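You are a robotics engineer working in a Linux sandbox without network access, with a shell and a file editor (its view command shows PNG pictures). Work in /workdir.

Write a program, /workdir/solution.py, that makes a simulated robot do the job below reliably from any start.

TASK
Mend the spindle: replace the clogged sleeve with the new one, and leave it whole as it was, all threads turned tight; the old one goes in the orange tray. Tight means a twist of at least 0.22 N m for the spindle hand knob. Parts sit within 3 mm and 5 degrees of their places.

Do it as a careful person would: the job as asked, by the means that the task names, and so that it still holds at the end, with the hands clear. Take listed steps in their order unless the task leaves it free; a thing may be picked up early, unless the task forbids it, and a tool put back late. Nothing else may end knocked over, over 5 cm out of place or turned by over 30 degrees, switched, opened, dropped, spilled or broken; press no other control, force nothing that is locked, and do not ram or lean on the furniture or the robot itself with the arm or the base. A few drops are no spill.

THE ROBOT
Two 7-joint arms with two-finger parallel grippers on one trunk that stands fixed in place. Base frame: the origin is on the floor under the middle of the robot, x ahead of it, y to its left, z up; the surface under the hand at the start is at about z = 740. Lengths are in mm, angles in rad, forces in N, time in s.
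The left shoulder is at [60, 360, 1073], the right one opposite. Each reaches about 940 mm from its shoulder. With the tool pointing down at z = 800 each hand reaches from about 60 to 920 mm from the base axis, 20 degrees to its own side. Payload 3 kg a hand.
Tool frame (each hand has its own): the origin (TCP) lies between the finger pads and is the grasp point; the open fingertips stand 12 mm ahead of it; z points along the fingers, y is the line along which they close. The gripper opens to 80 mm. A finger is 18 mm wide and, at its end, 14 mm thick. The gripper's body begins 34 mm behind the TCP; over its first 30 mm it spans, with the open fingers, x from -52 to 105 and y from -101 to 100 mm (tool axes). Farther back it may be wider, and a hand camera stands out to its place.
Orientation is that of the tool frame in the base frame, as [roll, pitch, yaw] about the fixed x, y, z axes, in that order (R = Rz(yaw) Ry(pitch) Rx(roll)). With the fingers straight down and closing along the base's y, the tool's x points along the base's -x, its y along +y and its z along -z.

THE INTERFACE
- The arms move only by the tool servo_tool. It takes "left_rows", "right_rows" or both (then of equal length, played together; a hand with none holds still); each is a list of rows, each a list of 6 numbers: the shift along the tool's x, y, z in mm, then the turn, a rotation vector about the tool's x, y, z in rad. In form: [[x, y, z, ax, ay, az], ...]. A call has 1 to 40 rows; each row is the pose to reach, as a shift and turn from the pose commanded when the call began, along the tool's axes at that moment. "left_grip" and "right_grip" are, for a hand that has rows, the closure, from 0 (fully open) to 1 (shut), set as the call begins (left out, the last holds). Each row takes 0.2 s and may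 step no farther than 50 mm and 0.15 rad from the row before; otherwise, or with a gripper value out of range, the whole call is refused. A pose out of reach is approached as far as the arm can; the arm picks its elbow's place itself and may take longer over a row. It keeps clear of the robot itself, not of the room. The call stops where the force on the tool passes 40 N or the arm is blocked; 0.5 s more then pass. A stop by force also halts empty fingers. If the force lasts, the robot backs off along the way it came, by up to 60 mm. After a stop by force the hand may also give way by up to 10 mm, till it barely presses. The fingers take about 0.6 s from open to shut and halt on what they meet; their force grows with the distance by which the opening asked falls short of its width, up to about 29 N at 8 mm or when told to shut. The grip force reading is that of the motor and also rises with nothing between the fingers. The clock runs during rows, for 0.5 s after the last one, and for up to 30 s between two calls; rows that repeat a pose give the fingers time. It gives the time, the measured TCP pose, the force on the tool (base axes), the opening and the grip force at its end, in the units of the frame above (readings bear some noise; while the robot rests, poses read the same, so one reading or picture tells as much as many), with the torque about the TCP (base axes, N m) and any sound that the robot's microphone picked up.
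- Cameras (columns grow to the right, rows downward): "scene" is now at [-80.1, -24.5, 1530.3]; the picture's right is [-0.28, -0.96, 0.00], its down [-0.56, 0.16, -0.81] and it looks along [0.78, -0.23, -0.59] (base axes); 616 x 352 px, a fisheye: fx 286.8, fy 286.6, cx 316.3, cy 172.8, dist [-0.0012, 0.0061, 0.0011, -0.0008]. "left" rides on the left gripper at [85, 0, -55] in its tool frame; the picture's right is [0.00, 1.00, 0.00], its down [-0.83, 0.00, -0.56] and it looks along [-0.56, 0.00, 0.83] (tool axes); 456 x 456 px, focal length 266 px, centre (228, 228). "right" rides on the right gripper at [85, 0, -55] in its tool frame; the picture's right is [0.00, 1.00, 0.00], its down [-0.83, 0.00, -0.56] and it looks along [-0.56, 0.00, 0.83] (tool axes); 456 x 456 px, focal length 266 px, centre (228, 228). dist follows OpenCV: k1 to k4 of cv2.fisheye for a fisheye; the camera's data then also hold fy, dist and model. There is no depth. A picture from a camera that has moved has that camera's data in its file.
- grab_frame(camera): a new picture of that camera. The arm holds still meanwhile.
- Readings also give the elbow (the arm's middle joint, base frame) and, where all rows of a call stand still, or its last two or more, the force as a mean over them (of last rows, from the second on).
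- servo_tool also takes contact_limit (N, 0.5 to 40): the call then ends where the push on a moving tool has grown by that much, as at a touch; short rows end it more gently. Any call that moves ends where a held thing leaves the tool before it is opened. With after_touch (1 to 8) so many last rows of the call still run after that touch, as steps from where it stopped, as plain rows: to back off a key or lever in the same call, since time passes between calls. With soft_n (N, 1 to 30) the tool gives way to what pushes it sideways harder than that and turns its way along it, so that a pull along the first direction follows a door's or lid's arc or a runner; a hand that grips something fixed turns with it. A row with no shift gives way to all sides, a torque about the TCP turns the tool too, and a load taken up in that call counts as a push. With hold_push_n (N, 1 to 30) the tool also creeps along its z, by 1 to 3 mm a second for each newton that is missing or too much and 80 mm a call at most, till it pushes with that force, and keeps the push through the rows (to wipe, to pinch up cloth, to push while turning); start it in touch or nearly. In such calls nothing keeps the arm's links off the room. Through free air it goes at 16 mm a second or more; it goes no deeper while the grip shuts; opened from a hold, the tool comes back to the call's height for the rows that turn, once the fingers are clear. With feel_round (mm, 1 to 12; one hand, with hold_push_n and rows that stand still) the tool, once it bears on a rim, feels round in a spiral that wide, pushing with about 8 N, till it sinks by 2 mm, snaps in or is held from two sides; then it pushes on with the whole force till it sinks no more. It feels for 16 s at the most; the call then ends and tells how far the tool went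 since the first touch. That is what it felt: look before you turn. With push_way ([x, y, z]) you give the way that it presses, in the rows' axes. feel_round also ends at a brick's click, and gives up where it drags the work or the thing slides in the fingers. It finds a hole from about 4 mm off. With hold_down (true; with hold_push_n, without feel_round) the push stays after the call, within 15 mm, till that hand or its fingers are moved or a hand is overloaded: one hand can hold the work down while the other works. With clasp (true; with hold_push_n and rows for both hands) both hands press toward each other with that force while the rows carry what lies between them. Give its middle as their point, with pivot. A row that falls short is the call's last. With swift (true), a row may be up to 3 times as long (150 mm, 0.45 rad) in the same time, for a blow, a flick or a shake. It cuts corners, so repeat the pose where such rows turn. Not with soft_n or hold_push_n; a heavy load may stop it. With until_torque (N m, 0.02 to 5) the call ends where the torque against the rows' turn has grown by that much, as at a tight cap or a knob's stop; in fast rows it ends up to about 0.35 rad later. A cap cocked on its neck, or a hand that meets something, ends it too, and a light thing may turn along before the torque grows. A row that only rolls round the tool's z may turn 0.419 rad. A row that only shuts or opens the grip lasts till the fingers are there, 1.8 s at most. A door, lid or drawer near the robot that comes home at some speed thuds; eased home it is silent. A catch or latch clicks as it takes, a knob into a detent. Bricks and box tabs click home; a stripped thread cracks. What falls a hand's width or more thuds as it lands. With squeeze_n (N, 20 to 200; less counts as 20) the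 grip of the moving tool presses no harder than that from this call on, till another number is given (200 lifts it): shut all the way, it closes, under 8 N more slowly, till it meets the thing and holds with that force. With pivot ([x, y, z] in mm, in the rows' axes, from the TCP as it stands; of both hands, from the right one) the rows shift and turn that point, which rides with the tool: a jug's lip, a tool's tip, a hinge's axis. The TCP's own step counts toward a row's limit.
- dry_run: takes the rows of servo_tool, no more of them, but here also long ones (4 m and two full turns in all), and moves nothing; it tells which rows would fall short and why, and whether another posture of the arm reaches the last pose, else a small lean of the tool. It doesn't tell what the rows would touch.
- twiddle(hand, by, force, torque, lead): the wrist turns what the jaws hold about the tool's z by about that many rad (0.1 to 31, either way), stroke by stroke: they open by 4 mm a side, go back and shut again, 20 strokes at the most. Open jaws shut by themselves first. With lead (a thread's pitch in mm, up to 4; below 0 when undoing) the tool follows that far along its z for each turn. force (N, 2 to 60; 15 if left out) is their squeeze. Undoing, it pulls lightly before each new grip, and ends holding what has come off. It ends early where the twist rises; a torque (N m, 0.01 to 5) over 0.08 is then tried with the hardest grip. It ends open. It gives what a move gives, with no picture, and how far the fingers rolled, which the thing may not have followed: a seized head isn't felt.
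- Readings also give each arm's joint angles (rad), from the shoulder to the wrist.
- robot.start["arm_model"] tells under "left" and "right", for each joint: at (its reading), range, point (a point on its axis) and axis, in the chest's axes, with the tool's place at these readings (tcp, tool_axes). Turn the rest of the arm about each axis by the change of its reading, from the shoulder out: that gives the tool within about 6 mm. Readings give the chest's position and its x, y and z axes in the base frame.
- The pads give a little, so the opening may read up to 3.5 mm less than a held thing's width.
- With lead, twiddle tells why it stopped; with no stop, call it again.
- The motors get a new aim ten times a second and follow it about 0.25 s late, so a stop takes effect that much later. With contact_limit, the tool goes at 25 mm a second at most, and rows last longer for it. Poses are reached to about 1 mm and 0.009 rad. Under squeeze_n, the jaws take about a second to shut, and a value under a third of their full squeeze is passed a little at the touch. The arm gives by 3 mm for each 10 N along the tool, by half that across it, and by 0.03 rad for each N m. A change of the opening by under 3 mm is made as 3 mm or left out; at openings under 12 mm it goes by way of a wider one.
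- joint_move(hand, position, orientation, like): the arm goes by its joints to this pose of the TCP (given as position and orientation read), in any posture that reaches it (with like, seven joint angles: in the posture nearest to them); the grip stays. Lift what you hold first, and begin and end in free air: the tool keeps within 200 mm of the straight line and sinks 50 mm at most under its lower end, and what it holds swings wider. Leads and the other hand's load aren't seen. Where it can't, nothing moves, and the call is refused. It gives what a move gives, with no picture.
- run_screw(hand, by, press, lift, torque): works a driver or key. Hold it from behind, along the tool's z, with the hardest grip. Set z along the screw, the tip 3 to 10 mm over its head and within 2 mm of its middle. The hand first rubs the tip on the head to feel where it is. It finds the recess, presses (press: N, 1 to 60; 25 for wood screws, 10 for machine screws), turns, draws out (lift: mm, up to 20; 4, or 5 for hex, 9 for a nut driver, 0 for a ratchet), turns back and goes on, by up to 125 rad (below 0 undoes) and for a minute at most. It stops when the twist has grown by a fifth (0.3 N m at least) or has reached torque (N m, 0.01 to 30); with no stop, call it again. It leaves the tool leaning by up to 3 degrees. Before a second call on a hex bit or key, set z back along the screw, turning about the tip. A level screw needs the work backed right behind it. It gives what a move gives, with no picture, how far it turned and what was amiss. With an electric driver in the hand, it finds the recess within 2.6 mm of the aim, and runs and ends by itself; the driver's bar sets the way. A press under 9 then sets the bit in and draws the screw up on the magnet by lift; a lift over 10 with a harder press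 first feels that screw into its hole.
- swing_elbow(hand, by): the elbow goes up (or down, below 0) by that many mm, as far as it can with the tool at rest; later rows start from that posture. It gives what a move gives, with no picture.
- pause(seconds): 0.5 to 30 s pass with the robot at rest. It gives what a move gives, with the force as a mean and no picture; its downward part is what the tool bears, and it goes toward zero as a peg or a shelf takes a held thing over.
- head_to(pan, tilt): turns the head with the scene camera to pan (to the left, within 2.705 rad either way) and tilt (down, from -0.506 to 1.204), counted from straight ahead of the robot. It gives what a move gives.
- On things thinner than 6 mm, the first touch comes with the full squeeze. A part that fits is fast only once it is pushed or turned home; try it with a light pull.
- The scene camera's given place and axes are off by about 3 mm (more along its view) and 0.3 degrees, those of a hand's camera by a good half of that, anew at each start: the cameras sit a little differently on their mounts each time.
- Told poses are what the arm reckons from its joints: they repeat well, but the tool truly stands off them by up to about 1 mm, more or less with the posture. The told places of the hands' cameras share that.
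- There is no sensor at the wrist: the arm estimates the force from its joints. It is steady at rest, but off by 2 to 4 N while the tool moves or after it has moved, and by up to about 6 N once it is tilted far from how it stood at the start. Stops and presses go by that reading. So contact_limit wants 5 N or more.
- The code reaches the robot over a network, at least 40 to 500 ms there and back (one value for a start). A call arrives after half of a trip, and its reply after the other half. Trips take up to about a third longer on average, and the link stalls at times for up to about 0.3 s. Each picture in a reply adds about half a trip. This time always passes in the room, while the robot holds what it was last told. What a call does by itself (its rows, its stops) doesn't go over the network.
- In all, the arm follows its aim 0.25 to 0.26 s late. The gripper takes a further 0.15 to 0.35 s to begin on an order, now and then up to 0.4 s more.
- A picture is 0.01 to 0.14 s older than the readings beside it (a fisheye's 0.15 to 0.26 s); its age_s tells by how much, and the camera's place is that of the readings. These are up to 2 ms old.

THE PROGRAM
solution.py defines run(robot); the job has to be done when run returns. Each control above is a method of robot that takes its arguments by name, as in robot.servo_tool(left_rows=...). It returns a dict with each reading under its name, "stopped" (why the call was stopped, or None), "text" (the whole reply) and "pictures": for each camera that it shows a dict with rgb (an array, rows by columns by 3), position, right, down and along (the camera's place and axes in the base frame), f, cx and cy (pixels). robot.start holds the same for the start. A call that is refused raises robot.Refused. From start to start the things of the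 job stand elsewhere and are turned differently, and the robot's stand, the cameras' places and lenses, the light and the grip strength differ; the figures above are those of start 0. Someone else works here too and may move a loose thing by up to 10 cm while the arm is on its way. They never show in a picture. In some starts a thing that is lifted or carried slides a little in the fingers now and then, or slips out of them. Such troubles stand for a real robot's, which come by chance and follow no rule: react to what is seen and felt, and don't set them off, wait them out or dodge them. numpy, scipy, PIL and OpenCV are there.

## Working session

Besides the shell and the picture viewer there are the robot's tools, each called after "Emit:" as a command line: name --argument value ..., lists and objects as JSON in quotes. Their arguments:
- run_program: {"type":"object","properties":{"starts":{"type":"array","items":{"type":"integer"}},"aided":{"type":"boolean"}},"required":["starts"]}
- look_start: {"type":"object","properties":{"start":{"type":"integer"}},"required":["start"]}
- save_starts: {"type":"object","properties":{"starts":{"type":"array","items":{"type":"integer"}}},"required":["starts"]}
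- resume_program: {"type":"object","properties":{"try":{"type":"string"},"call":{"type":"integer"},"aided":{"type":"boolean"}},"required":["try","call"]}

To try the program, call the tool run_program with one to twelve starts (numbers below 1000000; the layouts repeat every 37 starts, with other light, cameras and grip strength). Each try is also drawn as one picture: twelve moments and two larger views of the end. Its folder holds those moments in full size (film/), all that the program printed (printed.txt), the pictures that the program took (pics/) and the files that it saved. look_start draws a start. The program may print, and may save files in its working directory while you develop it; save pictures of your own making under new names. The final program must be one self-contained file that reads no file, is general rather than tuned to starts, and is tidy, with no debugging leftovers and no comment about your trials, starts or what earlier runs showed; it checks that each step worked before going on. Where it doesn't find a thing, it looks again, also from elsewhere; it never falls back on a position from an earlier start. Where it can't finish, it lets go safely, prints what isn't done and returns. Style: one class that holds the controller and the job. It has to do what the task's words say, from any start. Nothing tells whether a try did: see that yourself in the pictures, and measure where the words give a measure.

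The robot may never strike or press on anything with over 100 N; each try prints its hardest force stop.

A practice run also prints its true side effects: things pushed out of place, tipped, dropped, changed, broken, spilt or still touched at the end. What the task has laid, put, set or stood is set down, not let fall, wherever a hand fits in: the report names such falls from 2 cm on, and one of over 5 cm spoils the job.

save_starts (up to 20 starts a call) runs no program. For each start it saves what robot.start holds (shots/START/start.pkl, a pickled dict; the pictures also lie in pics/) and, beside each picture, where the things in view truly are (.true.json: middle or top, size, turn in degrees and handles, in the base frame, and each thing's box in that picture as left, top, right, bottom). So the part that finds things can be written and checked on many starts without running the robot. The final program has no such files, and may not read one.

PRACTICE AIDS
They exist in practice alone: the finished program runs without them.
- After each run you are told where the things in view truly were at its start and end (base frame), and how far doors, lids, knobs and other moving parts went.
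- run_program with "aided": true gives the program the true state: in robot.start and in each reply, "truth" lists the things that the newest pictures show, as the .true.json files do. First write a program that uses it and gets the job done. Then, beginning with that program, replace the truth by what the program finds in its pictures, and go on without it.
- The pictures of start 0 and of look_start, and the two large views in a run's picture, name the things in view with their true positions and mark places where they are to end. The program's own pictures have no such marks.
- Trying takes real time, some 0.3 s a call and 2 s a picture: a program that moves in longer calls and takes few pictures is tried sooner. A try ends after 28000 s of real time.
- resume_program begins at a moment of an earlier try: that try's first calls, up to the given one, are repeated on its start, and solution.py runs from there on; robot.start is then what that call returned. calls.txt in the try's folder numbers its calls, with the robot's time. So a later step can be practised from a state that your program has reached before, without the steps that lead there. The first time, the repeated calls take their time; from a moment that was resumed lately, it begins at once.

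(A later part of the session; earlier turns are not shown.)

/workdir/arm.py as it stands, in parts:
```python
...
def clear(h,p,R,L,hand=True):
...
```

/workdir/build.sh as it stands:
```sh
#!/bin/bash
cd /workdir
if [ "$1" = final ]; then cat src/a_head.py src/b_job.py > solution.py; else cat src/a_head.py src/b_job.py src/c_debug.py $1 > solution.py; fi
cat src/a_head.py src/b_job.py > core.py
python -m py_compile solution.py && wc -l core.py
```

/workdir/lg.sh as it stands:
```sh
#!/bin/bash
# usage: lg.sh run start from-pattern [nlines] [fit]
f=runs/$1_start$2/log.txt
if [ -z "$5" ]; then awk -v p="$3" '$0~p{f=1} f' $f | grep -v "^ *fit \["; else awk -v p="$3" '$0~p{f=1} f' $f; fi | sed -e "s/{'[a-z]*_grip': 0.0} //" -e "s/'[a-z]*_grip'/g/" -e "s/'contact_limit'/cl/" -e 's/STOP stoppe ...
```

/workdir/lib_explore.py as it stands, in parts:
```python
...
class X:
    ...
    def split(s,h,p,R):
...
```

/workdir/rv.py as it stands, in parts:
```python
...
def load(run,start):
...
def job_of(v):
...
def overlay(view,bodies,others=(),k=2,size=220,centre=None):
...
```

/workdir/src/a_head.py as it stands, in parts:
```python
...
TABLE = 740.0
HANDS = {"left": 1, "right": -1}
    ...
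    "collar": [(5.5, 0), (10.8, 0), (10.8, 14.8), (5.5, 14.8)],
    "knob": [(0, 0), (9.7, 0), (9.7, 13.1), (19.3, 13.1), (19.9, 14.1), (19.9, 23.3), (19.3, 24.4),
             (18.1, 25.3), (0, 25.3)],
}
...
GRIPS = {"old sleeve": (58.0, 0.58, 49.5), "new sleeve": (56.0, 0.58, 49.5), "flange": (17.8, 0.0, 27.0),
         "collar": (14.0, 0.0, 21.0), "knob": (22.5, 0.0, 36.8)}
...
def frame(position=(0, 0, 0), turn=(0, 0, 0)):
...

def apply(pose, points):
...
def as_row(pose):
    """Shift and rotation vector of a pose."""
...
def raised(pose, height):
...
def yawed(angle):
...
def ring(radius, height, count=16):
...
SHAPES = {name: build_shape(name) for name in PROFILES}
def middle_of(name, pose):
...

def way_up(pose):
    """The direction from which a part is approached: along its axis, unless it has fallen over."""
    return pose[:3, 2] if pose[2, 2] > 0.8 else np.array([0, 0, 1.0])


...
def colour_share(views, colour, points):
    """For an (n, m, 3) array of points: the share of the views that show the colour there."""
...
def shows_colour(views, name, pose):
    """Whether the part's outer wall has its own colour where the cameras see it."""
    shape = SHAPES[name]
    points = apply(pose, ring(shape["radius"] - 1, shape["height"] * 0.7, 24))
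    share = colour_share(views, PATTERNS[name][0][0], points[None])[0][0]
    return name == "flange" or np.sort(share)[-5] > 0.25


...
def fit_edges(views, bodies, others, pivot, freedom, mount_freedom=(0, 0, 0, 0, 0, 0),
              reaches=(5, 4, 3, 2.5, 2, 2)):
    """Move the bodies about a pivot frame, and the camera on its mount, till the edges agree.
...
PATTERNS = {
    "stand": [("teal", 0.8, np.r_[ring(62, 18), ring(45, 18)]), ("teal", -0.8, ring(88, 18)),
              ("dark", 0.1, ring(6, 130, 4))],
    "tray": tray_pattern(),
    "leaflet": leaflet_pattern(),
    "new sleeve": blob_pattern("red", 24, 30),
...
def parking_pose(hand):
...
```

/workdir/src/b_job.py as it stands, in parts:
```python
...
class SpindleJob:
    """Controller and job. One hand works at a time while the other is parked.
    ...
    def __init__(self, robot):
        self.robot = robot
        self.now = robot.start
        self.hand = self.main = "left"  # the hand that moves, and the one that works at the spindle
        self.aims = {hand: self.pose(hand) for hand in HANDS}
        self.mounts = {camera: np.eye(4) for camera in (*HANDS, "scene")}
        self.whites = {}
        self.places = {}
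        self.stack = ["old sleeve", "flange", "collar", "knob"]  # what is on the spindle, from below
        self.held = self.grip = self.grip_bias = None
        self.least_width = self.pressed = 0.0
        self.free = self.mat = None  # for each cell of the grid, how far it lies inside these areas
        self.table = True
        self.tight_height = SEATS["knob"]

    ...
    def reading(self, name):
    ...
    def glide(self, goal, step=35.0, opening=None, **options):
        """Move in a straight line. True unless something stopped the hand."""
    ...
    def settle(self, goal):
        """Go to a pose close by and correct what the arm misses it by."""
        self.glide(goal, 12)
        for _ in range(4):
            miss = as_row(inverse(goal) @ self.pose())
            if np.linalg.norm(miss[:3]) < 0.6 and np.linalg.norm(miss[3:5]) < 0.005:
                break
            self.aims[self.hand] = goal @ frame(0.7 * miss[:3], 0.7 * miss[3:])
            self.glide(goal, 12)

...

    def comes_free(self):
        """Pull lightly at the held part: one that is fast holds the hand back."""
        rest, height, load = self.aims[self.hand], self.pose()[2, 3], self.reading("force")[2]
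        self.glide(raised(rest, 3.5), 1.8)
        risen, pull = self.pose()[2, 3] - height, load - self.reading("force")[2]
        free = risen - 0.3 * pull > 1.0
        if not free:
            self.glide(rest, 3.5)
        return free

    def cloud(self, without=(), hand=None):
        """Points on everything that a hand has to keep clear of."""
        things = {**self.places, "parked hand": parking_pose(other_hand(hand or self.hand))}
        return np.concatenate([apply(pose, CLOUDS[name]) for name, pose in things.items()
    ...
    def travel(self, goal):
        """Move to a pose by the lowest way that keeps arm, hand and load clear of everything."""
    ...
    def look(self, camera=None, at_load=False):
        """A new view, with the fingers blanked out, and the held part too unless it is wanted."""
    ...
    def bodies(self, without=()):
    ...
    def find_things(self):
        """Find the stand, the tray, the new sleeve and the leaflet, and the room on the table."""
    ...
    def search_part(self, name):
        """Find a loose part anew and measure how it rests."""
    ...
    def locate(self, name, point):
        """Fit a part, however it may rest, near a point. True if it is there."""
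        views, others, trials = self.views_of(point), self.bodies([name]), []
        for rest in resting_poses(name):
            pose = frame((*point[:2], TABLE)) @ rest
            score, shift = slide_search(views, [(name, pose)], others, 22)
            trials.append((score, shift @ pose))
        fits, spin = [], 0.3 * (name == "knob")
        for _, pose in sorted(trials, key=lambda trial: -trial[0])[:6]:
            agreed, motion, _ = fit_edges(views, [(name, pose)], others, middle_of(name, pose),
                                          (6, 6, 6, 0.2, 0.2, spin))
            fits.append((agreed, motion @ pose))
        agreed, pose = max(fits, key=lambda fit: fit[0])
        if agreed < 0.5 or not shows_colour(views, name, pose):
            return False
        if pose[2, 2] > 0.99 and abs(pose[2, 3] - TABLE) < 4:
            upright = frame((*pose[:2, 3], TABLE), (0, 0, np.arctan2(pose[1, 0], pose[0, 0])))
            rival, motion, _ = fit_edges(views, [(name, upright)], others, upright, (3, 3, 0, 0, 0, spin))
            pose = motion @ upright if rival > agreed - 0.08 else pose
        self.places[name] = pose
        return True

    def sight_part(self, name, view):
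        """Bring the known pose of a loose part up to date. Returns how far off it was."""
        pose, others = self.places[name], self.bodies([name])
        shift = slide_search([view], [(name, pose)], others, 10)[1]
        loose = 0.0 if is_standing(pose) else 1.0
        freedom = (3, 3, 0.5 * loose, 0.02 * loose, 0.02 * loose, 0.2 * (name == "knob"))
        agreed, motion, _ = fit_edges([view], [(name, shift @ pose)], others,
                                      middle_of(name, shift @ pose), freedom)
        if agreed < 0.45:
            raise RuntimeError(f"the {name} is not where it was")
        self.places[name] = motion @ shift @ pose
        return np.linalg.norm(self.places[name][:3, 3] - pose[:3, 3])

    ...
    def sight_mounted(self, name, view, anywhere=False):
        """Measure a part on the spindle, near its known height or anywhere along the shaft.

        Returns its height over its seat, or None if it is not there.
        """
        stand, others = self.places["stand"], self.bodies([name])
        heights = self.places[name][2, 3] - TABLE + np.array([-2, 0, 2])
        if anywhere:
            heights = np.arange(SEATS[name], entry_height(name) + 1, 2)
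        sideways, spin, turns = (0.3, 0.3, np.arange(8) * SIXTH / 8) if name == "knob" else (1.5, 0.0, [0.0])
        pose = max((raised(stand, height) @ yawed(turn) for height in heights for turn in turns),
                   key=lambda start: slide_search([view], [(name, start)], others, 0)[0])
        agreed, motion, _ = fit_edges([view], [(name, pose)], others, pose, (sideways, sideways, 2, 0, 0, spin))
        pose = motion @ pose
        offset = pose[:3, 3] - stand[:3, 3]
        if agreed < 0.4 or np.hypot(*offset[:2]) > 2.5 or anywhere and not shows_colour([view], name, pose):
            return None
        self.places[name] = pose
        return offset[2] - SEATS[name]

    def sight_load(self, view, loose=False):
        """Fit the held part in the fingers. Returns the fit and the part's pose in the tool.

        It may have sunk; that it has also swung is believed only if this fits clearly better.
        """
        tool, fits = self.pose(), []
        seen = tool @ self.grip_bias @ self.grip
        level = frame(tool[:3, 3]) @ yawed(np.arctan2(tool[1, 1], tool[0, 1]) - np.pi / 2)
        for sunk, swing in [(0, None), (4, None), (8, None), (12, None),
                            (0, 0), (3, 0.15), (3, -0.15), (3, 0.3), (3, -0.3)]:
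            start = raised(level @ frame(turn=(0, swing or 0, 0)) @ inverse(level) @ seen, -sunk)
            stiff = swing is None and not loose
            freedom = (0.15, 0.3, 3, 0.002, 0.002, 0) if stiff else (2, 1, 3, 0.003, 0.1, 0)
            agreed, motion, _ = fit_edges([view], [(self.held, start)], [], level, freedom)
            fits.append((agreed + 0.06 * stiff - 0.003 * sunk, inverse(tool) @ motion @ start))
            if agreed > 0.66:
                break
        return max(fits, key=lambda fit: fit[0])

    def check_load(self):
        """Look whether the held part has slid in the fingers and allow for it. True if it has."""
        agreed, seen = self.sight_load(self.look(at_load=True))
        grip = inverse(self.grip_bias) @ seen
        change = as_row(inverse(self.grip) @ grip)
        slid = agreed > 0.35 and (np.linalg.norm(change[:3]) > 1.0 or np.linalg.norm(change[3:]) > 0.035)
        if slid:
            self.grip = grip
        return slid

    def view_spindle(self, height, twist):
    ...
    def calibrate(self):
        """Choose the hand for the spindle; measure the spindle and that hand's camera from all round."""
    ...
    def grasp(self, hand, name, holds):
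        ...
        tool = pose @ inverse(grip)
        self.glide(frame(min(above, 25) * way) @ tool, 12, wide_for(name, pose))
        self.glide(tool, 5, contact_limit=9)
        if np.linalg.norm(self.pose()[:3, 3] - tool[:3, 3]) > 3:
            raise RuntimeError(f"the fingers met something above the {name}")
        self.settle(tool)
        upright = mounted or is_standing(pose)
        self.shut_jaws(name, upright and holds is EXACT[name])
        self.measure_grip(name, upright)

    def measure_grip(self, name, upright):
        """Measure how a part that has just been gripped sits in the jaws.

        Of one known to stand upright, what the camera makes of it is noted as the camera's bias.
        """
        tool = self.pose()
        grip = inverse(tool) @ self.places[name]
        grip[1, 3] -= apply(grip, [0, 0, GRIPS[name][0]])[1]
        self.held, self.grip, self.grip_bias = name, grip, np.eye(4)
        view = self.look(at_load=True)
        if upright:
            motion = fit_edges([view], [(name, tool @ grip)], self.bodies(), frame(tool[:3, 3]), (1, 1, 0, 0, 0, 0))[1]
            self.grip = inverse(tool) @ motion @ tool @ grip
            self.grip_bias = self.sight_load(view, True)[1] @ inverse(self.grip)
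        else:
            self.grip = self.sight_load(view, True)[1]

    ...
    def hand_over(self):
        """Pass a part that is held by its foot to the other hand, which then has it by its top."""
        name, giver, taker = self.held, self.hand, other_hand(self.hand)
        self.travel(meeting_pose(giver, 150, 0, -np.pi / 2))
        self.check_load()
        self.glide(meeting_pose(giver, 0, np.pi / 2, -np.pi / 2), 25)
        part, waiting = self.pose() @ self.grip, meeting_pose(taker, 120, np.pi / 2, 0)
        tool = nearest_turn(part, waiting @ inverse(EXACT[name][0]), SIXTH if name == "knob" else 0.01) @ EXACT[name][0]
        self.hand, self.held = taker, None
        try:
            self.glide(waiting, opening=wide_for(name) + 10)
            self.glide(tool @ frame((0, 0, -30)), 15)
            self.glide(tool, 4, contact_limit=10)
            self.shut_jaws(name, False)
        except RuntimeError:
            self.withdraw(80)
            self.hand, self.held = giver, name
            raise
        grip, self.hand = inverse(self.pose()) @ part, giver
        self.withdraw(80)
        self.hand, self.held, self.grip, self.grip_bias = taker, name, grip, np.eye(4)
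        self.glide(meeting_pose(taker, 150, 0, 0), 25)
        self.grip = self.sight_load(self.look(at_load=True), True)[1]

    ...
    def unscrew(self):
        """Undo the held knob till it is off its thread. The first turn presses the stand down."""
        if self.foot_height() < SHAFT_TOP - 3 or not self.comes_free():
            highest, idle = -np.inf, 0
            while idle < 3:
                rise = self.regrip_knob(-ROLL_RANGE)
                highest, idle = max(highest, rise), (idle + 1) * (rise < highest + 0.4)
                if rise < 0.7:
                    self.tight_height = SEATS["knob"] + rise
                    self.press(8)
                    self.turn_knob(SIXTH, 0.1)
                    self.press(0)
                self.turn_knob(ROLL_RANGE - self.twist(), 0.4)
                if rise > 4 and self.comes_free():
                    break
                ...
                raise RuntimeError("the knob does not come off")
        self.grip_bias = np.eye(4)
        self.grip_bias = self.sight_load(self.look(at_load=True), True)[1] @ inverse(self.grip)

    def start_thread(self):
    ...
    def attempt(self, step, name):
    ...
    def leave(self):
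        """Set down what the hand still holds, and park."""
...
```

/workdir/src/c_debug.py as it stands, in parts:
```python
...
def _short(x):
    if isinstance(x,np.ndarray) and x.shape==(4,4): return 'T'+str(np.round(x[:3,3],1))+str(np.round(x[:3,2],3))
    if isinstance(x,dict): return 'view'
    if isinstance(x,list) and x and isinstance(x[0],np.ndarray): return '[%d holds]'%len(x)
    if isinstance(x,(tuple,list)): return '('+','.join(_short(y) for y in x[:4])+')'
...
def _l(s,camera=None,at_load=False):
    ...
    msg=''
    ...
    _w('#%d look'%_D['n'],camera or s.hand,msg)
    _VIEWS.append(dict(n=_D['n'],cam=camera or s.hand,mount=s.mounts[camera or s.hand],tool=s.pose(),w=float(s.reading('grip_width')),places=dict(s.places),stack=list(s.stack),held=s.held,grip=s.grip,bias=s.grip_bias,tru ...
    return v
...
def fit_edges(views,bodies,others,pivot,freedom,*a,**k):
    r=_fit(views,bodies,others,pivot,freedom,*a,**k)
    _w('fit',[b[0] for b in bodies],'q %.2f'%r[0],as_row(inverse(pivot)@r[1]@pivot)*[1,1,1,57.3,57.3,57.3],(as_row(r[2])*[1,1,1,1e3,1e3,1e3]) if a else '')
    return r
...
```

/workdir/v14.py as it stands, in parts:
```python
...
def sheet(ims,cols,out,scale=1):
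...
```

```bash
cd /workdir && sed -n 1195,1255p runs/020_start100/log.txt | grep -v -E "^ *(#[0-9]+ t|\[False|\.\.\.|> travel)" | cut -c1-170; echo; sed -n 594,640p runs/020_start100/log.txt | grep -v -E "^ *(#[0-9]+ t|\[False|\.\.\.|> travel)" | cut -c1-170 | head -12;  sed -n 755,761p runs/020_start100/log.txt | cut -c1-170
```

```text
    < sight_spindle 0.53
  < find_spindle view
  > sight_mounted knob view {'anywhere': True}
    fit ['knob'] q 0.11 [ 0.02 -0.02  0.66  0.    0.   -0.7 ] 
  > search_part knob 
    > locate knob [812.66 119.11 874.9 ] 
      > views_of [812.66 119.11 874.9 ] 
        #402 look left  stand e[ 0.5 -0.4  0. ] tilt0 yaw136.0;
        #404 look left  stand e[ 0.5 -0.4  0. ] tilt0 yaw136.0;
      < views_of (view,view)
      fit ['knob'] q 0.07 [-0.32 -1.59 -0.93  0.46  0.06  0.18] 
      fit ['knob'] q 0.07 [-1.44  0.21 -0.89  0.78 -0.14 -1.12] 
      fit ['knob'] q 0.06 [ 0.12  0.92 -0.02 -1.14 -0.31 -2.95] 
      fit ['knob'] q 0.07 [-1.61 -2.61  0.25  0.41 -1.27  5.19] 
      fit ['knob'] q 0.09 [1.39 0.32 0.73 0.81 0.47 0.41] 
      fit ['knob'] q 0.07 [-0.44 -0.86  1.43  1.73  0.74  6.23] 
    < locate False
    > views_of [812.66 119.11 874.9 ] 300 
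      #406 look left  stand e[ 0.5 -0.4  0. ] tilt0 yaw136.0;
      #408 look left  stand e[ 0.5 -0.4  0. ] tilt0 yaw136.0;
    < views_of (view,view)
    > likely_places knob (view,view) 3 [[False False False ... False False False]
    < likely_places [1 holds]
    > locate knob [685. 170. 740.] 
      > views_of [685. 170. 740.] 
        #410 look left  stand e[ 0.5 -0.4  0. ] tilt0 yaw136.0;
        #412 look left  stand e[ 0.5 -0.4  0. ] tilt0 yaw136.0;
      < views_of (view,view)
      fit ['knob'] q 0.68 [ 0.6   0.22 -1.59  0.49 -0.74  7.55] 
      fit ['knob'] q 0.68 [ 0.63  0.07 -1.59  0.47 -0.73 -7.38] 
      fit ['knob'] q 0.59 [ 5.64  0.26 -5.89 -1.44 -4.87 -7.53] 
      fit ['knob'] q 0.67 [-1.9  -4.21 10.21  1.31  0.74  8.22] 
      fit ['knob'] q 0.88 [  2.84  -3.09 -10.22   1.99   0.69  -7.32] 
      fit ['knob'] q 0.60 [ 6.08  2.47 -7.74  7.59 -7.34 -3.27] 
    < locate True
> fasten knob 
  > fetch knob left [1 holds] 
    > take left knob [10 holds] 
      > grasp left knob [10 holds] 
      ! grasp RuntimeError('the knob cannot be reached')
    ! take RuntimeError('the knob cannot be reached')
  ! fetch RuntimeError('the knob cannot be reached')
! fasten RuntimeError('the knob cannot be reached')

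            fit ['new sleeve'] q 0.23 [ 0.75  0.46 -1.08  0.02 -3.04  0.  ] 
            fit ['new sleeve'] q 0.23 [-2.65  0.12  0.94  0.01  8.11  0.  ] 
          < sight_load (0.66,T[12.5 -0.1 43.5][-0.3   0.   -0.95])
        < check_load False
        > let_go T[680.  20. 740.][0. 0. 1.] 
        #214 look right  stand e[0.7 0.  0. ] tilt0 yaw136.0; new sleeve e[-4.   2.   0.5] tilt0 yaw123.0;
        > sight_part new sleeve view 
          fit ['new sleeve'] q 0.40 [-0.17  0.28  0.    0.    0.    0.  ] 
        ! sight_part RuntimeError('the new sleeve is not where it was')
      ! set_down RuntimeError('the new sleeve is not where it was')
    ! put_aside RuntimeError('the new sleeve is not where it was')
  ! fetch RuntimeError('the new sleeve is not where it was')
          #264 t450 l 1r {'left_grip': 0.0} [812.2, 118.6, 909.4] tw -1.26 F [-1.1, 0.1, -0.4] Tz -0.1 w 80.1 0.1  
          #265 t452 l 7r {'left_grip': 0.0} [680.1, 148.8, 910.4] tw -1.51 F [2.0, 1.4, 0.7] Tz 0.01 w 80.1 0.0  
          #266 t454 l 3r {'left_grip': 0.0} [679.6, 148.5, 812.9] tw -1.51 F [-1.0, -0.3, 0.7] Tz -0.15 w 80.1 0.0  
        #267 look left  stand e[0.9 0.2 0. ] tilt0 yaw136.0; flange e[15.  74.5  0.6] tilt0 yaw51.0;
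        > sight_part flange view 
          fit ['flange'] q 0.06 [-0.44 -0.27  0.    0.    0.    0.  ] 
        ! sight_part RuntimeError('the flange is not where it was')
```

```bash
cd /workdir && for s in 2 101 105 107; do echo "== $s"; grep -B5 -E "^ *! (shut_jaws|sight_part|grasp|take|slip_on|travel|set_down)" runs/020_start$s/log.txt | grep -v -E "^ *(!|> |<|--)" | sed -e 's/^ *//' -e 's/stand e[^;]*;//' | cut -c1-200; done
```

```text
== 2
#274 t477 r 3r {'right_grip': 0.36250000000000004} [360.7, -100.7, 783.1] tw -1.50 F [0.8, 1.7, 2.5] Tz 0.04 w 50.8 0.1  
#275 t479 r 6r {'contact_limit': 9} [360.5, -100.6, 757.7] tw -1.50 F [0.1, 1.9, 2.9] Tz 0.1 w 50.8 0.1  
#276 t480 r 1r  [360.6, -100.7, 757.8] tw -1.50 F [0.4, 1.9, 2.8] Tz 0.09 w 50.8 0.1  
#277 t482 r 1r {'squeeze_n': 200, 'right_grip': 1.0} [360.6, -100.7, 757.8] tw -1.50 F [0.4, 1.8, 2.9] Tz 0.1 w 0.0 23.7  
== 101
#226 t379 l 1r {'left_grip': 0.08125000000000004} [618.6, 110.7, 786.5] tw -0.37 F [0.2, -1.5, 0.5] Tz -0.01 w 73.7 0.1  
#227 t381 l 4r  [617.6, 110.8, 831.9] tw -0.37 F [0.2, -3.4, 0.0] Tz -0.07 w 73.7 0.2  
#228 look left   new sleeve e[2.  0.  0.5] tilt0 yaw98.0;
fit ['new sleeve'] q 0.40 [-0.16 -0.51  0.    0.    0.   -0.  ] 
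== 105
#311 t475 l 1r {'left_grip': 0.0} [701.7, -38.9, 885.3] tw 1.86 F [1.7, 1.0, -0.2] Tz -0.09 w 79.7 0.2  
#312 t476 l 2r {'left_grip': 0.0} [701.6, -40.0, 814.8] tw 1.87 F [-1.8, -0.2, 1.4] Tz -0.08 w 79.7 0.1  
#313 look left   flange e[53.1 14.   0.6] tilt0 yaw179.0;
fit ['flange'] q 0.03 [ 0.4   0.57  0.    0.    0.   -0.  ] 
== 107
#167 t246 r 2r  [767.8, -15.7, 914.7] tw -0.03 F [-1.1, 0.3, -2.8] Tz -0.14 w 27.5 37.2  
#168 t248 r 10r  [808.7, -259.8, 914.5] tw 1.17 F [-0.6, 2.1, -1.4] Tz -0.19 w 27.5 0.7  
#169 t249 r 6r  [809.5, -260.2, 902.4] tw 1.17 F [0.0, 0.5, -0.7] Tz -0.09 w 0.0 28.9 STOP stopped in row 1 (right hand): the held thing left the tool; the commanded pose is now the measured one heard
#170 t251 r pause {'seconds': 0.8} [809.4, -260.3, 902.2] tw 1.17 F [-0.2, 0.6, -1.2] Tz -0.08 w 0.0 28.8  
#298 t428 r 6r  [800.1, -191.2, 871.2] tw 1.08 F [-1.1, -0.5, -2.7] Tz 0.1 w 1.1 0.0 STOP stopped in row 4 (right hand): the held thing left the tool; the commanded pose is now the measured one 
#299 t429 r pause {'seconds': 0.8} [800.3, -191.2, 871.1] tw 1.09 F [-1.3, -0.4, -2.4] Tz 0.12 w 0.0 27.2  
```

```bash
cd /workdir && cat > qs.py <<'EOF'
import re,sys,glob,collections,numpy as np
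R=collections.defaultdict(list)
for f in sorted(sum([glob.glob(f'runs/{r}_start*/log.txt') for r in sys.argv[1:]],[])):
    L=open(f).read().split('\n'); s=f.split('start')[1].split('/')[0]
    for i,l in enumerate(L):
        m=re.match(r'\s*> (sight_part|sight_mounted|sight_spindle|fit_mount) ((?:old |new )?[a-z]+)?',l)
        if m:
            q=re.search(r'q (\d\.\d+)',L[i+1])
            if q: R[m.group(1),m.group(2)].append((float(q.group(1)),s))
        m=re.match(r'\s*< sight_load \((\d\.\d+)',l)
        if m:
            n=re.search(r"\['([a-z ]+)'\]",L[i-1]).group(1); R['load',n].append((float(m.group(1)),s))
for k in sorted(R,key=str):
    v=sorted(R[k]); print(k,len(v),'med %.2f'%v[len(v)//2][0],' '.join('%.2f(%s)'%x for x in v[:7]))
EOF
python qs.py 020; grep -c hand_over runs/020_start*/log.txt | grep -v ":0"; cat > t12.py <<'EOF'
from rv import *
ims=[]
for s,n in ((100,214),(101,228)):
    V=load('020',s); J,v=job_of(V[n]); T=V[n]['truth']['new sleeve']['centre']
    ims.append(overlay(v,[('new sleeve',frame((T[0],T[1],740)))],k=2,size=230))
V=load('020',100); J,v=job_of(V[410]); ims.append(overlay(v,[('knob',frame((686,171,765.3),(np.pi,0,0)))],k=4,size=114))
sheet([cv2.resize(i,(460,460)) for i in ims],3,'pics/o.png',0.8)
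EOF
python t12.py
```

```text
('fit_mount', None) 12 med 0.79 0.70(10) 0.74(73) 0.75(107) 0.76(106) 0.77(104) 0.78(100) 0.79(101)
('load', 'collar') 84 med 0.74 0.46(100) 0.46(107) 0.48(104) 0.50(10) 0.51(1) 0.51(103) 0.51(2)
('load', 'flange') 84 med 0.65 0.46(10) 0.48(107) 0.49(104) 0.52(100) 0.52(101) 0.52(103) 0.52(104)
('load', 'knob') 90 med 0.74 0.45(10) 0.49(104) 0.50(2) 0.51(100) 0.52(107) 0.52(73) 0.56(103)
('load', 'new sleeve') 80 med 0.77 0.59(10) 0.62(10) 0.63(100) 0.63(2) 0.64(107) 0.66(10) 0.66(10)
('load', 'old sleeve') 45 med 0.75 0.61(10) 0.62(103) 0.63(107) 0.63(73) 0.65(103) 0.66(100) 0.66(101)
('sight_mounted', 'collar') 23 med 0.78 0.28(107) 0.71(10) 0.72(1) 0.72(73) 0.73(103) 0.73(107) 0.74(107)
('sight_mounted', 'flange') 26 med 0.78 0.24(2) 0.27(105) 0.27(107) 0.28(100) 0.51(10) 0.62(10) 0.72(100)
('sight_mounted', 'knob') 185 med 0.73 0.11(100) 0.12(100) 0.12(100) 0.14(100) 0.14(100) 0.26(100) 0.63(45)
('sight_mounted', 'new sleeve') 13 med 0.84 0.38(100) 0.40(101) 0.69(10) 0.78(107) 0.83(100) 0.84(104) 0.84(73)
('sight_mounted', 'old sleeve') 11 med 0.84 0.80(103) 0.81(10) 0.81(107) 0.83(73) 0.84(100) 0.84(45) 0.85(104)
('sight_part', 'collar') 23 med 0.69 0.60(10) 0.60(10) 0.63(100) 0.64(100) 0.64(107) 0.65(107) 0.66(107)
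('sight_part', 'flange') 26 med 0.73 0.03(105) 0.06(100) 0.59(10) 0.61(10) 0.65(104) 0.66(100) 0.67(100)
('sight_part', 'knob') 22 med 0.73 0.65(10) 0.66(104) 0.66(2) 0.68(100) 0.68(100) 0.68(101) 0.69(104)
('sight_part', 'new sleeve') 27 med 0.78 0.40(100) 0.40(101) 0.71(10) 0.71(104) 0.72(10) 0.73(100) 0.73(107)
('sight_part', 'old sleeve') 19 med 0.79 0.66(107) 0.67(107) 0.70(1) 0.71(73) 0.74(73) 0.76(1) 0.77(10)
('sight_spindle', 'view') 374 med 0.72 0.49(107) 0.54(104) 0.55(10) 0.55(10) 0.56(10) 0.56(10) 0.56(10)
```

View /workdir/pics/o.png

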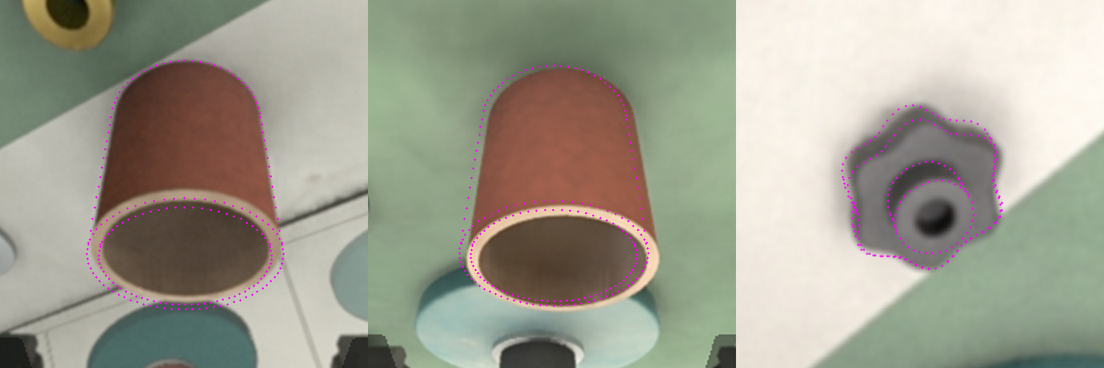

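```bash
cd /workdir && cat > ed.py <<'EOF'
def edit(path,*pairs):
    s=open(path).read()
    for a,b in pairs:
        assert s.count(a)==1,(s.count(a),a[:80])
        s=s.replace(a,b)
    open(path,'w').write(s)
def method(name,text,path='/workdir/src/b_job.py'):
    """replace a whole method"""
    import re
    s=open(path).read()
    i=s.index('    def %s('%name)
    m=re.search(r'\n(    def |    # ----|\ndef )',s[i+5:])
    j=i+5+m.start()
    s=s[:i]+text.strip('\n')+'\n'+s[j:] if text.strip() else s[:i]+s[j+1:]
    open(path,'w').write(s)
A='/workdir/src/a_head.py'; B='/workdir/src/b_job.py'; C='/workdir/src/c_debug.py'
EOF
python - <<'EOF'
from ed import *
edit(A,('''    "knob": [(0, 0), (9.7, 0), (9.7, 13.1), (19.3, 13.1), (19.9, 14.1), (19.9, 23.3), (19.3, 24.4),
             (18.1, 25.3), (0, 25.3)],''','''    "knob": [(0, 12), (4.2, 12), (4.2, 0), (9.7, 0), (9.7, 13.1), (19.3, 13.1), (19.9, 14.1), (19.9, 23.3),
             (19.3, 24.4), (18.1, 25.3), (0, 25.3)],'''),
('''    """Whether the part's outer wall has its own colour where the cameras see it."""
    shape = SHAPES[name]
    points = apply(pose, ring(shape["radius"] - 1, shape["height"] * 0.7, 24))
    share = colour_share(views, PATTERNS[name][0][0], points[None])[0][0]
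    return name == "flange" or np.sort(share)[-5] > 0.25
''','''    """Whether the views show the part's own colour at this pose."""
    shape = SHAPES[name]
    points = apply(pose, ring(shape["radius"] - 2.5, shape["height"] * 0.7, 24))
    return np.sort(colour_share(views, PATTERNS[name][0][0], points[None])[0][0])[-6] > 0.25
'''),
('''def way_up(pose):''','''def lowest_point(name, pose):
    """Height over the table of the part's lowest point."""
    return apply(pose, SHAPES[name]["mesh"])[..., 2].min() - TABLE


def way_up(pose):'''))
edit(B,('self.held = self.grip = self.grip_bias = None','self.held = self.grip = None  # the part in the hand, and its pose in the tool'),
('''            if np.linalg.norm(miss[:3]) < 0.6 and np.linalg.norm(miss[3:5]) < 0.005:''','''            if np.linalg.norm(miss[:3] * [1, 1, 0.6]) < 0.6 and np.linalg.norm(miss[3:5]) < 0.005:'''),
('''            fits.append((agreed, motion @ pose))
        agreed, pose = max(fits, key=lambda fit: fit[0])
        if agreed < 0.5 or not shows_colour(views, name, pose):
            return False
''','''            fits.append((agreed * (-3 < lowest_point(name, motion @ pose) < 18), motion @ pose))
        agreed, pose = max(fits, key=lambda fit: fit[0])
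        taken = any(np.linalg.norm((middle_of(*other) - middle_of(name, pose))[:3, 3]) < 15 for other in others)
        if agreed < 0.5 or taken or name in ("knob", "collar") and not shows_colour(views, name, pose):
            return False
'''),
('''        agreed, motion, _ = fit_edges([view], [(name, shift @ pose)], others,
                                      middle_of(name, shift @ pose), freedom)
        if agreed < 0.45:
''','''        mount = np.array([1, 1, 2, 0, 0, 0]) * (self.hand != self.main)
        agreed, motion, _ = fit_edges([view], [(name, shift @ pose)], others,
                                      middle_of(name, shift @ pose), freedom, mount)
        if agreed < 0.42:
'''),
('''        if agreed < 0.4 or np.hypot(*offset[:2]) > 2.5 or anywhere and not shows_colour([view], name, pose):''','''        if agreed < 0.48 or np.hypot(*offset[:2]) > 2.5:'''),
('''        if agreed < 0.45:
            raise RuntimeError("the spindle is not where it was")''','''        if agreed < 0.4:
            raise RuntimeError("the spindle is not where it was")'''),
('''        self.hand, self.held, self.grip, self.grip_bias = taker, name, grip, np.eye(4)''','''        self.hand, self.held, self.grip = taker, name, grip'''),
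('''        self.grip_bias = np.eye(4)
        self.grip_bias = self.sight_load(self.look(at_load=True), True)[1] @ inverse(self.grip)
''',''),
)
method('comes_free','''
    def comes_free(self):
        """Pull lightly at the held part: one that is fast holds the hand back."""
        rest, height = self.aims[self.hand], self.pose()[2, 3]
        for lift in (2.5, 4.0, 5.5, 7.0):
            self.glide(raised(rest, lift), 3)
            if self.pose()[2, 3] > height + 1.8:
                return True
            if self.reading("force")[2] < -6:
                break
        self.glide(rest, 4)
        return False
''')
method('sight_load','''
    def sight_load(self, view, loose=False):
        """Fit the held part in the fingers. Returns the fit and the part's pose in the tool.

        It may have sunk; that it has also swung is believed only if this fits clearly better.
        """
        tool, fits = self.pose(), []
        level = frame(tool[:3, 3]) @ yawed(np.arctan2(tool[1, 1], tool[0, 1]) - np.pi / 2)
        for sunk, swing in [(0, None), (4, None), (8, None), (12, None),
                            (0, 0), (3, 0.15), (3, -0.15), (3, 0.3), (3, -0.3)]:
            start = raised(level @ frame(turn=(0, swing or 0, 0)) @ inverse(level) @ tool @ self.grip, -sunk)
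            stiff = swing is None and not loose
            freedom = (0.15, 0.3, 3, 0.002, 0.002, 0) if stiff else (2, 1, 3, 0.003, 0.1, 0)
            agreed, motion, _ = fit_edges([view], [(self.held, start)], [], level, freedom)
            fits.append((agreed + 0.14 * stiff - 0.003 * sunk, inverse(tool) @ motion @ start))
            if agreed > 0.66:
                break
        return max(fits, key=lambda fit: fit[0])
''')
method('check_load','''
    def check_load(self):
        """Look whether the held part has slid in the fingers and allow for it. True if it has."""
        agreed, grip = self.sight_load(self.look(at_load=True))
        change = as_row(inverse(self.grip) @ grip)
        slid = agreed > 0.5 and (np.linalg.norm(change[:3]) > 1.0 or np.linalg.norm(change[3:]) > 0.035)
        if slid:
            self.grip = grip
        return slid
''')
method('measure_grip','''
    def measure_grip(self, name, upright):
        """Measure how a part that has just been gripped sits in the jaws."""
        tool = self.pose()
        grip = inverse(tool) @ self.places[name]
        grip[1, 3] -= apply(grip, [0, 0, GRIPS[name][0]])[1]
        self.held, self.grip = name, grip
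        view = self.look(at_load=True)
        if upright:
            motion = fit_edges([view], [(name, tool @ grip)], self.bodies(), frame(tool[:3, 3]), (1, 1, 0, 0, 0, 0))[1]
            self.grip = inverse(tool) @ motion @ tool @ grip
        else:
            self.grip = self.sight_load(view, True)[1]
''')
edit(C,("bias=s.grip_bias,","bias=None,"),("    if isinstance(x,dict): return 'view'","    if isinstance(x,dict): return 'view'\n    if isinstance(x,np.ndarray) and x.size>20: return 'arr'"),(" if a else '')"," if a and np.any(a[0]) else '')"))
EOF
./build.sh && sed -i 's/; J.grip_bias=v\[.bias.\]//' rv.py && cat > t12.py <<'EOF'
from rv import *
import core
_f=core.fit_edges; Q=[]
def f(*a,**k):
    r=_f(*a,**k); Q.append(round(r[0],2)); return r
core.fit_edges=f
for s,n in ((100,214),(101,228)):
    V=load('020',s); J,v=job_of(V[n]); J.main='x'; Q.clear(); print(J.sight_part('new sleeve',v),Q)
def loc(s,ns,name,pt):
    V=load('020',s); vs=[job_of(V[n])[1] for n in ns]; J=job_of(V[ns[0]])[0]; J.views_of=lambda p:vs; Q.clear()
    r=J.locate(name,np.array(pt,float)); print(s,name,r,Q,r and (J.places[name][:3,3],J.places[name][:3,2]))
loc(100,(410,412),'knob',(685,170,740)); loc(106,(42,44),'new sleeve',(635,-255,740)); loc(10,(426,428),'old sleeve',(561,-354,740))
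EOF
python t12.py
```

```text
1617 core.py
5.596702927802358 [np.float64(0.77)]
0.9665224703158793 [np.float64(0.89)]
100 knob True [np.float64(0.64), np.float64(0.64), np.float64(0.59), np.float64(0.88), np.float64(0.64), np.float64(0.6)] (array([685.24, 171.58, 767.25]), array([ 0.02, -0.01, -1.  ]))
106 new sleeve True [np.float64(0.76), np.float64(0.51), np.float64(0.49), np.float64(0.35), np.float64(0.38), np.float64(0.58)] (array([ 634.94, -262.9 ,  748.61]), array([-0.19, -0.19,  0.96]))
10 old sleeve True [np.float64(0.8), np.float64(0.8), np.float64(0.43), np.float64(0.44), np.float64(0.41), np.float64(0.51), np.float64(0.48)] (array([ 561.04, -354.09,  743.92]), array([-0., -0.,  1.]))
```

```bash
cd /workdir && cat > src/x3.py <<'EOF'

def _run(robot):
    s=SpindleJob(robot); s.stack=['new sleeve','flange','collar']
    for s.hand in HANDS: s.leave()
    s.find_things(); s.places['new sleeve']=raised(s.places['stand'],24); s.calibrate()
    s.search_part('knob'); s.attempt(s.fasten,'knob'); s.travel(parking_pose(s.hand))
EOF
./build.sh src/x3.py; sed -n 395,399p runs/020_start100/calls.txt | cut -c1-150
```

```text
1617 core.py
395 632.7 s servo_tool
396 633.0 s grab_frame
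397 634.8 s servo_tool
398 636.4 s servo_tool
399 640.0 s servo_tool
```

Emit:
resume_program --try "020_start100" --call 397 --aided true

```text
start 100: the program ran to its end; ended at 981 s after 188 calls; force stops 0; side effects: none; picture: runs/021_start100/film.png
truly, at the start (base frame, mm): sanding spindle stand middle [812.0, 119.0, 800.0], turned 136.0 degrees; new sleeve middle [729.0, -174.0, 773.0], turned 77.0 degrees; top flange middle [812.0, 119.0, 827.0], turned 136.0 degrees; brass spacing collar middle [812.0, 119.0, 842.0], turned 136.0 degrees; spindle hand knob middle [812.0, 119.0, 863.0], turned 136.0 degrees; clogged sleeve middle [812.0, 119.0, 791.0], turned 136.0 degrees; scrap tray top [820.0, 364.0, 744.0], turned 91.0 degrees; spindle leaflet middle [515.0, 105.0, 873.0], turned 95.0 degrees; sleeve board middle [791.0, -233.0, 745.0], turned 96.0 degrees; blue cloth middle [477.0, 458.0, 759.0], its own corners [[523.0, 411.0, 741.0], [566.0, 482.0, 759.0], [384.0, 501.0, 741.0], [387.0, 357.0, 741.0]], 27% lying open
truly, at the end (base frame, mm): sanding spindle stand middle [812.0, 119.0, 800.0], turned 135.0 degrees; new sleeve middle [811.0, 119.0, 791.0], turned -43.0 degrees; top flange middle [812.0, 119.0, 827.0], turned 155.0 degrees; brass spacing collar middle [811.0, 119.0, 842.0], turned 149.0 degrees; spindle hand knob middle [812.0, 119.0, 863.0], turned -87.0 degrees; clogged sleeve middle [824.0, 359.0, 771.0], turned 155.0 degrees; scrap tray top [820.0, 364.0, 744.0], turned 91.0 degrees; blue cloth middle [477.0, 458.0, 759.0], its own corners [[523.0, 411.0, 741.0], [566.0, 482.0, 759.0], [384.0, 501.0, 741.0], [387.0, 357.0, 741.0]], 27% lying open
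cpu 10
```

```bash
cd /workdir && W=175 ./lg.sh 021 100 "> hand_over" 75 | grep -v -E "^(<|> travel)" | sed -e 's/stand e[^;]*;//' | head -48
```

```text
> hand_over 
#63 t749 l 15r  [685.9, 173.5, 1150.3] tw -0.13 F [-0.5, -0.2, -0.6] Tz -0.03 w 19.2 29.6  
#64 t752 l 9r  [480.0, 152.0, 1149.7] tw -0.32 F [0.8, 0.8, 0.1] Tz -0.13 w 19.2 29.7  
#65 look left   knob e[0.2 0.5 0.1] tilt179 yaw151.0;
#66 t757 l 18r  [480.3, 2.0, 1150.4] tw -0.08 F [1.2, -1.0, 2.2] Tz -0.43 w 19.2 29.8  
#67 t761 r 18r {g: 0.11499999999999999} [479.4, -120.2, 1151.4] tw -1.31 F [-0.5, 1.4, 1.0] Tz 0.36 w 70.5 0.1  
#68 t763 r 5r  [479.4, -53.3, 1152.0] tw -1.42 F [1.5, 0.5, 0.3] Tz 0.4 w 70.5 0.0  
#69 t766 r 8r {cl: 10} [479.7, -22.7, 1151.3] tw -1.46 F [0.4, 2.1, -1.5] Tz 0.35 w 70.5 0.1  
#70 t767 r 1r {'squeeze_n': 200, g: 1.0} [479.7, -23.3, 1150.8] tw -1.46 F [0.1, 1.8, -1.0] Tz 0.41 w 37.2 30.0  
> withdraw 80 
#71 t769 l 1r [480.2, 1.8, 1150.4] tw -0.08 F [1.1, -1.1, 3.0] Tz -0.43 w 80.1 0.1  
#72 t772 l 8r  [480.7, 121.6, 1149.7] tw -0.27 F [0.8, -3.4, 2.3] Tz -0.34 w 80.1 0.0  
#73 t777 l 21r  [400.2, 541.8, 1128.1] tw 0.29 F [-0.4, -1.3, -0.9] Tz -0.1 w 80.1 0.1  
#74 t781 r 18r  [479.7, -150.7, 1150.3] tw -1.25 F [-1.4, 0.5, 0.2] Tz 0.23 w 37.2 30.3  
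#75 look right   knob e[ 0.5 -1.5 -0.4] tilt1 yaw-152.0;
> put_aside left [1 holds] 
#76 look right   knob e[ 0.4 -0.8 -1.8] tilt1 yaw-152.0;
> best_spot left [1 holds] 
#77 t786 r 11r  [708.0, -17.7, 1151.7] tw -0.75 F [-2.6, -0.3, 0.4] Tz 0.23 w 37.2 30.1  
#78 t790 r 15r  [739.6, -0.8, 795.2] tw -0.75 F [-1.2, -0.4, -0.2] Tz 0.34 w 37.2 29.9  
#79 look right   knob e[-0.6  0.1 -0.9] tilt3 yaw-122.0;
> set_down T[740.   0. 740.][0. 0. 1.] 
#80 look right   knob e[-0.6  0.1 -0.9] tilt3 yaw-122.0;
#81 t792 r 4r {cl: 8} [738.3, -1.7, 780.0] tw -0.75 F [-1.9, -1.4, 0.9] Tz 0.3 w 37.2 30.5  
#82 t795 r 7r {cl: 6} [738.4, -1.3, 766.4] tw -0.75 F [-0.1, -1.5, 2.0] Tz 0.34 w 37.2 30.6  
> let_go T[740.   0. 740.][0. 0. 1.] 
#83 t796 r 1r {g: 0.24} [738.4, -1.1, 766.5] tw -0.75 F [0.1, -1.3, 0.8] Tz 0.26 w 61.2 0.0  
#84 t798 r 4r  [737.7, -1.5, 811.5] tw -0.75 F [-0.5, 0.7, -1.5] Tz 0.17 w 61.2 0.0  
#85 look right  
> take left knob [1 holds] 
> grasp left knob [1 holds] 
#86 t800 r 1r [738.1, -1.6, 836.1] tw -0.75 F [-0.6, -0.8, 1.8] Tz 0.12 w 80.1 0.0  
#87 t805 r 18r [399.5, -540.5, 1130.7] tw -0.30 F [-0.2, 0.6, -0.6] Tz 0.13 w 80.1 0.1  
#88 t810 l 18r [741.0, 1.2, 861.6] tw 1.78 F [-1.6, -0.2, 1.2] Tz -0.14 w 80.1 0.0  
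#89 t812 l 2r [740.1, 0.5, 818.3] tw 1.78 F [-0.2, 1.0, 1.4] Tz -0.13 w 80.1 0.0  
#90 look left  
#91 t814 l 3r {g: 0.24} [740.1, 0.8, 788.3] tw 1.78 F [-0.1, -0.4, 0.6] Tz -0.1 w 60.9 0.0  
#92 t816 l 6r {cl: 9} [739.0, 0.4, 763.2] tw 1.78 F [-0.5, 0.1, 2.4] Tz -0.02 w 60.9 0.1  
#93 t817 l 1r  [739.2, 0.6, 763.5] tw 1.78 F [-0.5, 0.1, 2.3] Tz 0.0 w 60.9 0.1  
#94 t818 l 1r  [739.6, 0.1, 762.7] tw 1.78 F [-1.2, 0.0, 1.9] Tz -0.03 w 60.9 0.1  
#95 t819 l 1r  [739.6, 0.3, 762.7] tw 1.78 F [-1.3, 0.0, 1.9] Tz -0.01 w 60.9 0.0  
#96 t820 l 1r  [739.6, 0.6, 762.6] tw 1.79 F [-1.4, 0.3, 1.7] Tz 0.0 w 60.9 0.0  
#97 t821 l 1r  [739.7, 0.4, 762.4] tw 1.78 F [-1.8, 0.3, 1.0] Tz 0.02 w 60.9 0.0  
#98 t823 l 1r {'squeeze_n': 200, g: 1.0} [739.5, 0.6, 761.8] tw 1.78 F [-1.7, 1.1, 1.1] Tz 0.01 w 36.9 30.4  
> measure_grip knob True 
#99 look left   knob e[ 0.2  0.5 -0.5] tilt0 yaw-121.0;
#100 t825 l 6r  [739.4, 0.3, 786.9] tw 1.78 F [-0.3, -0.9, -1.4] Tz -0.17 w 36.9 30.1  
> start_thread 
```

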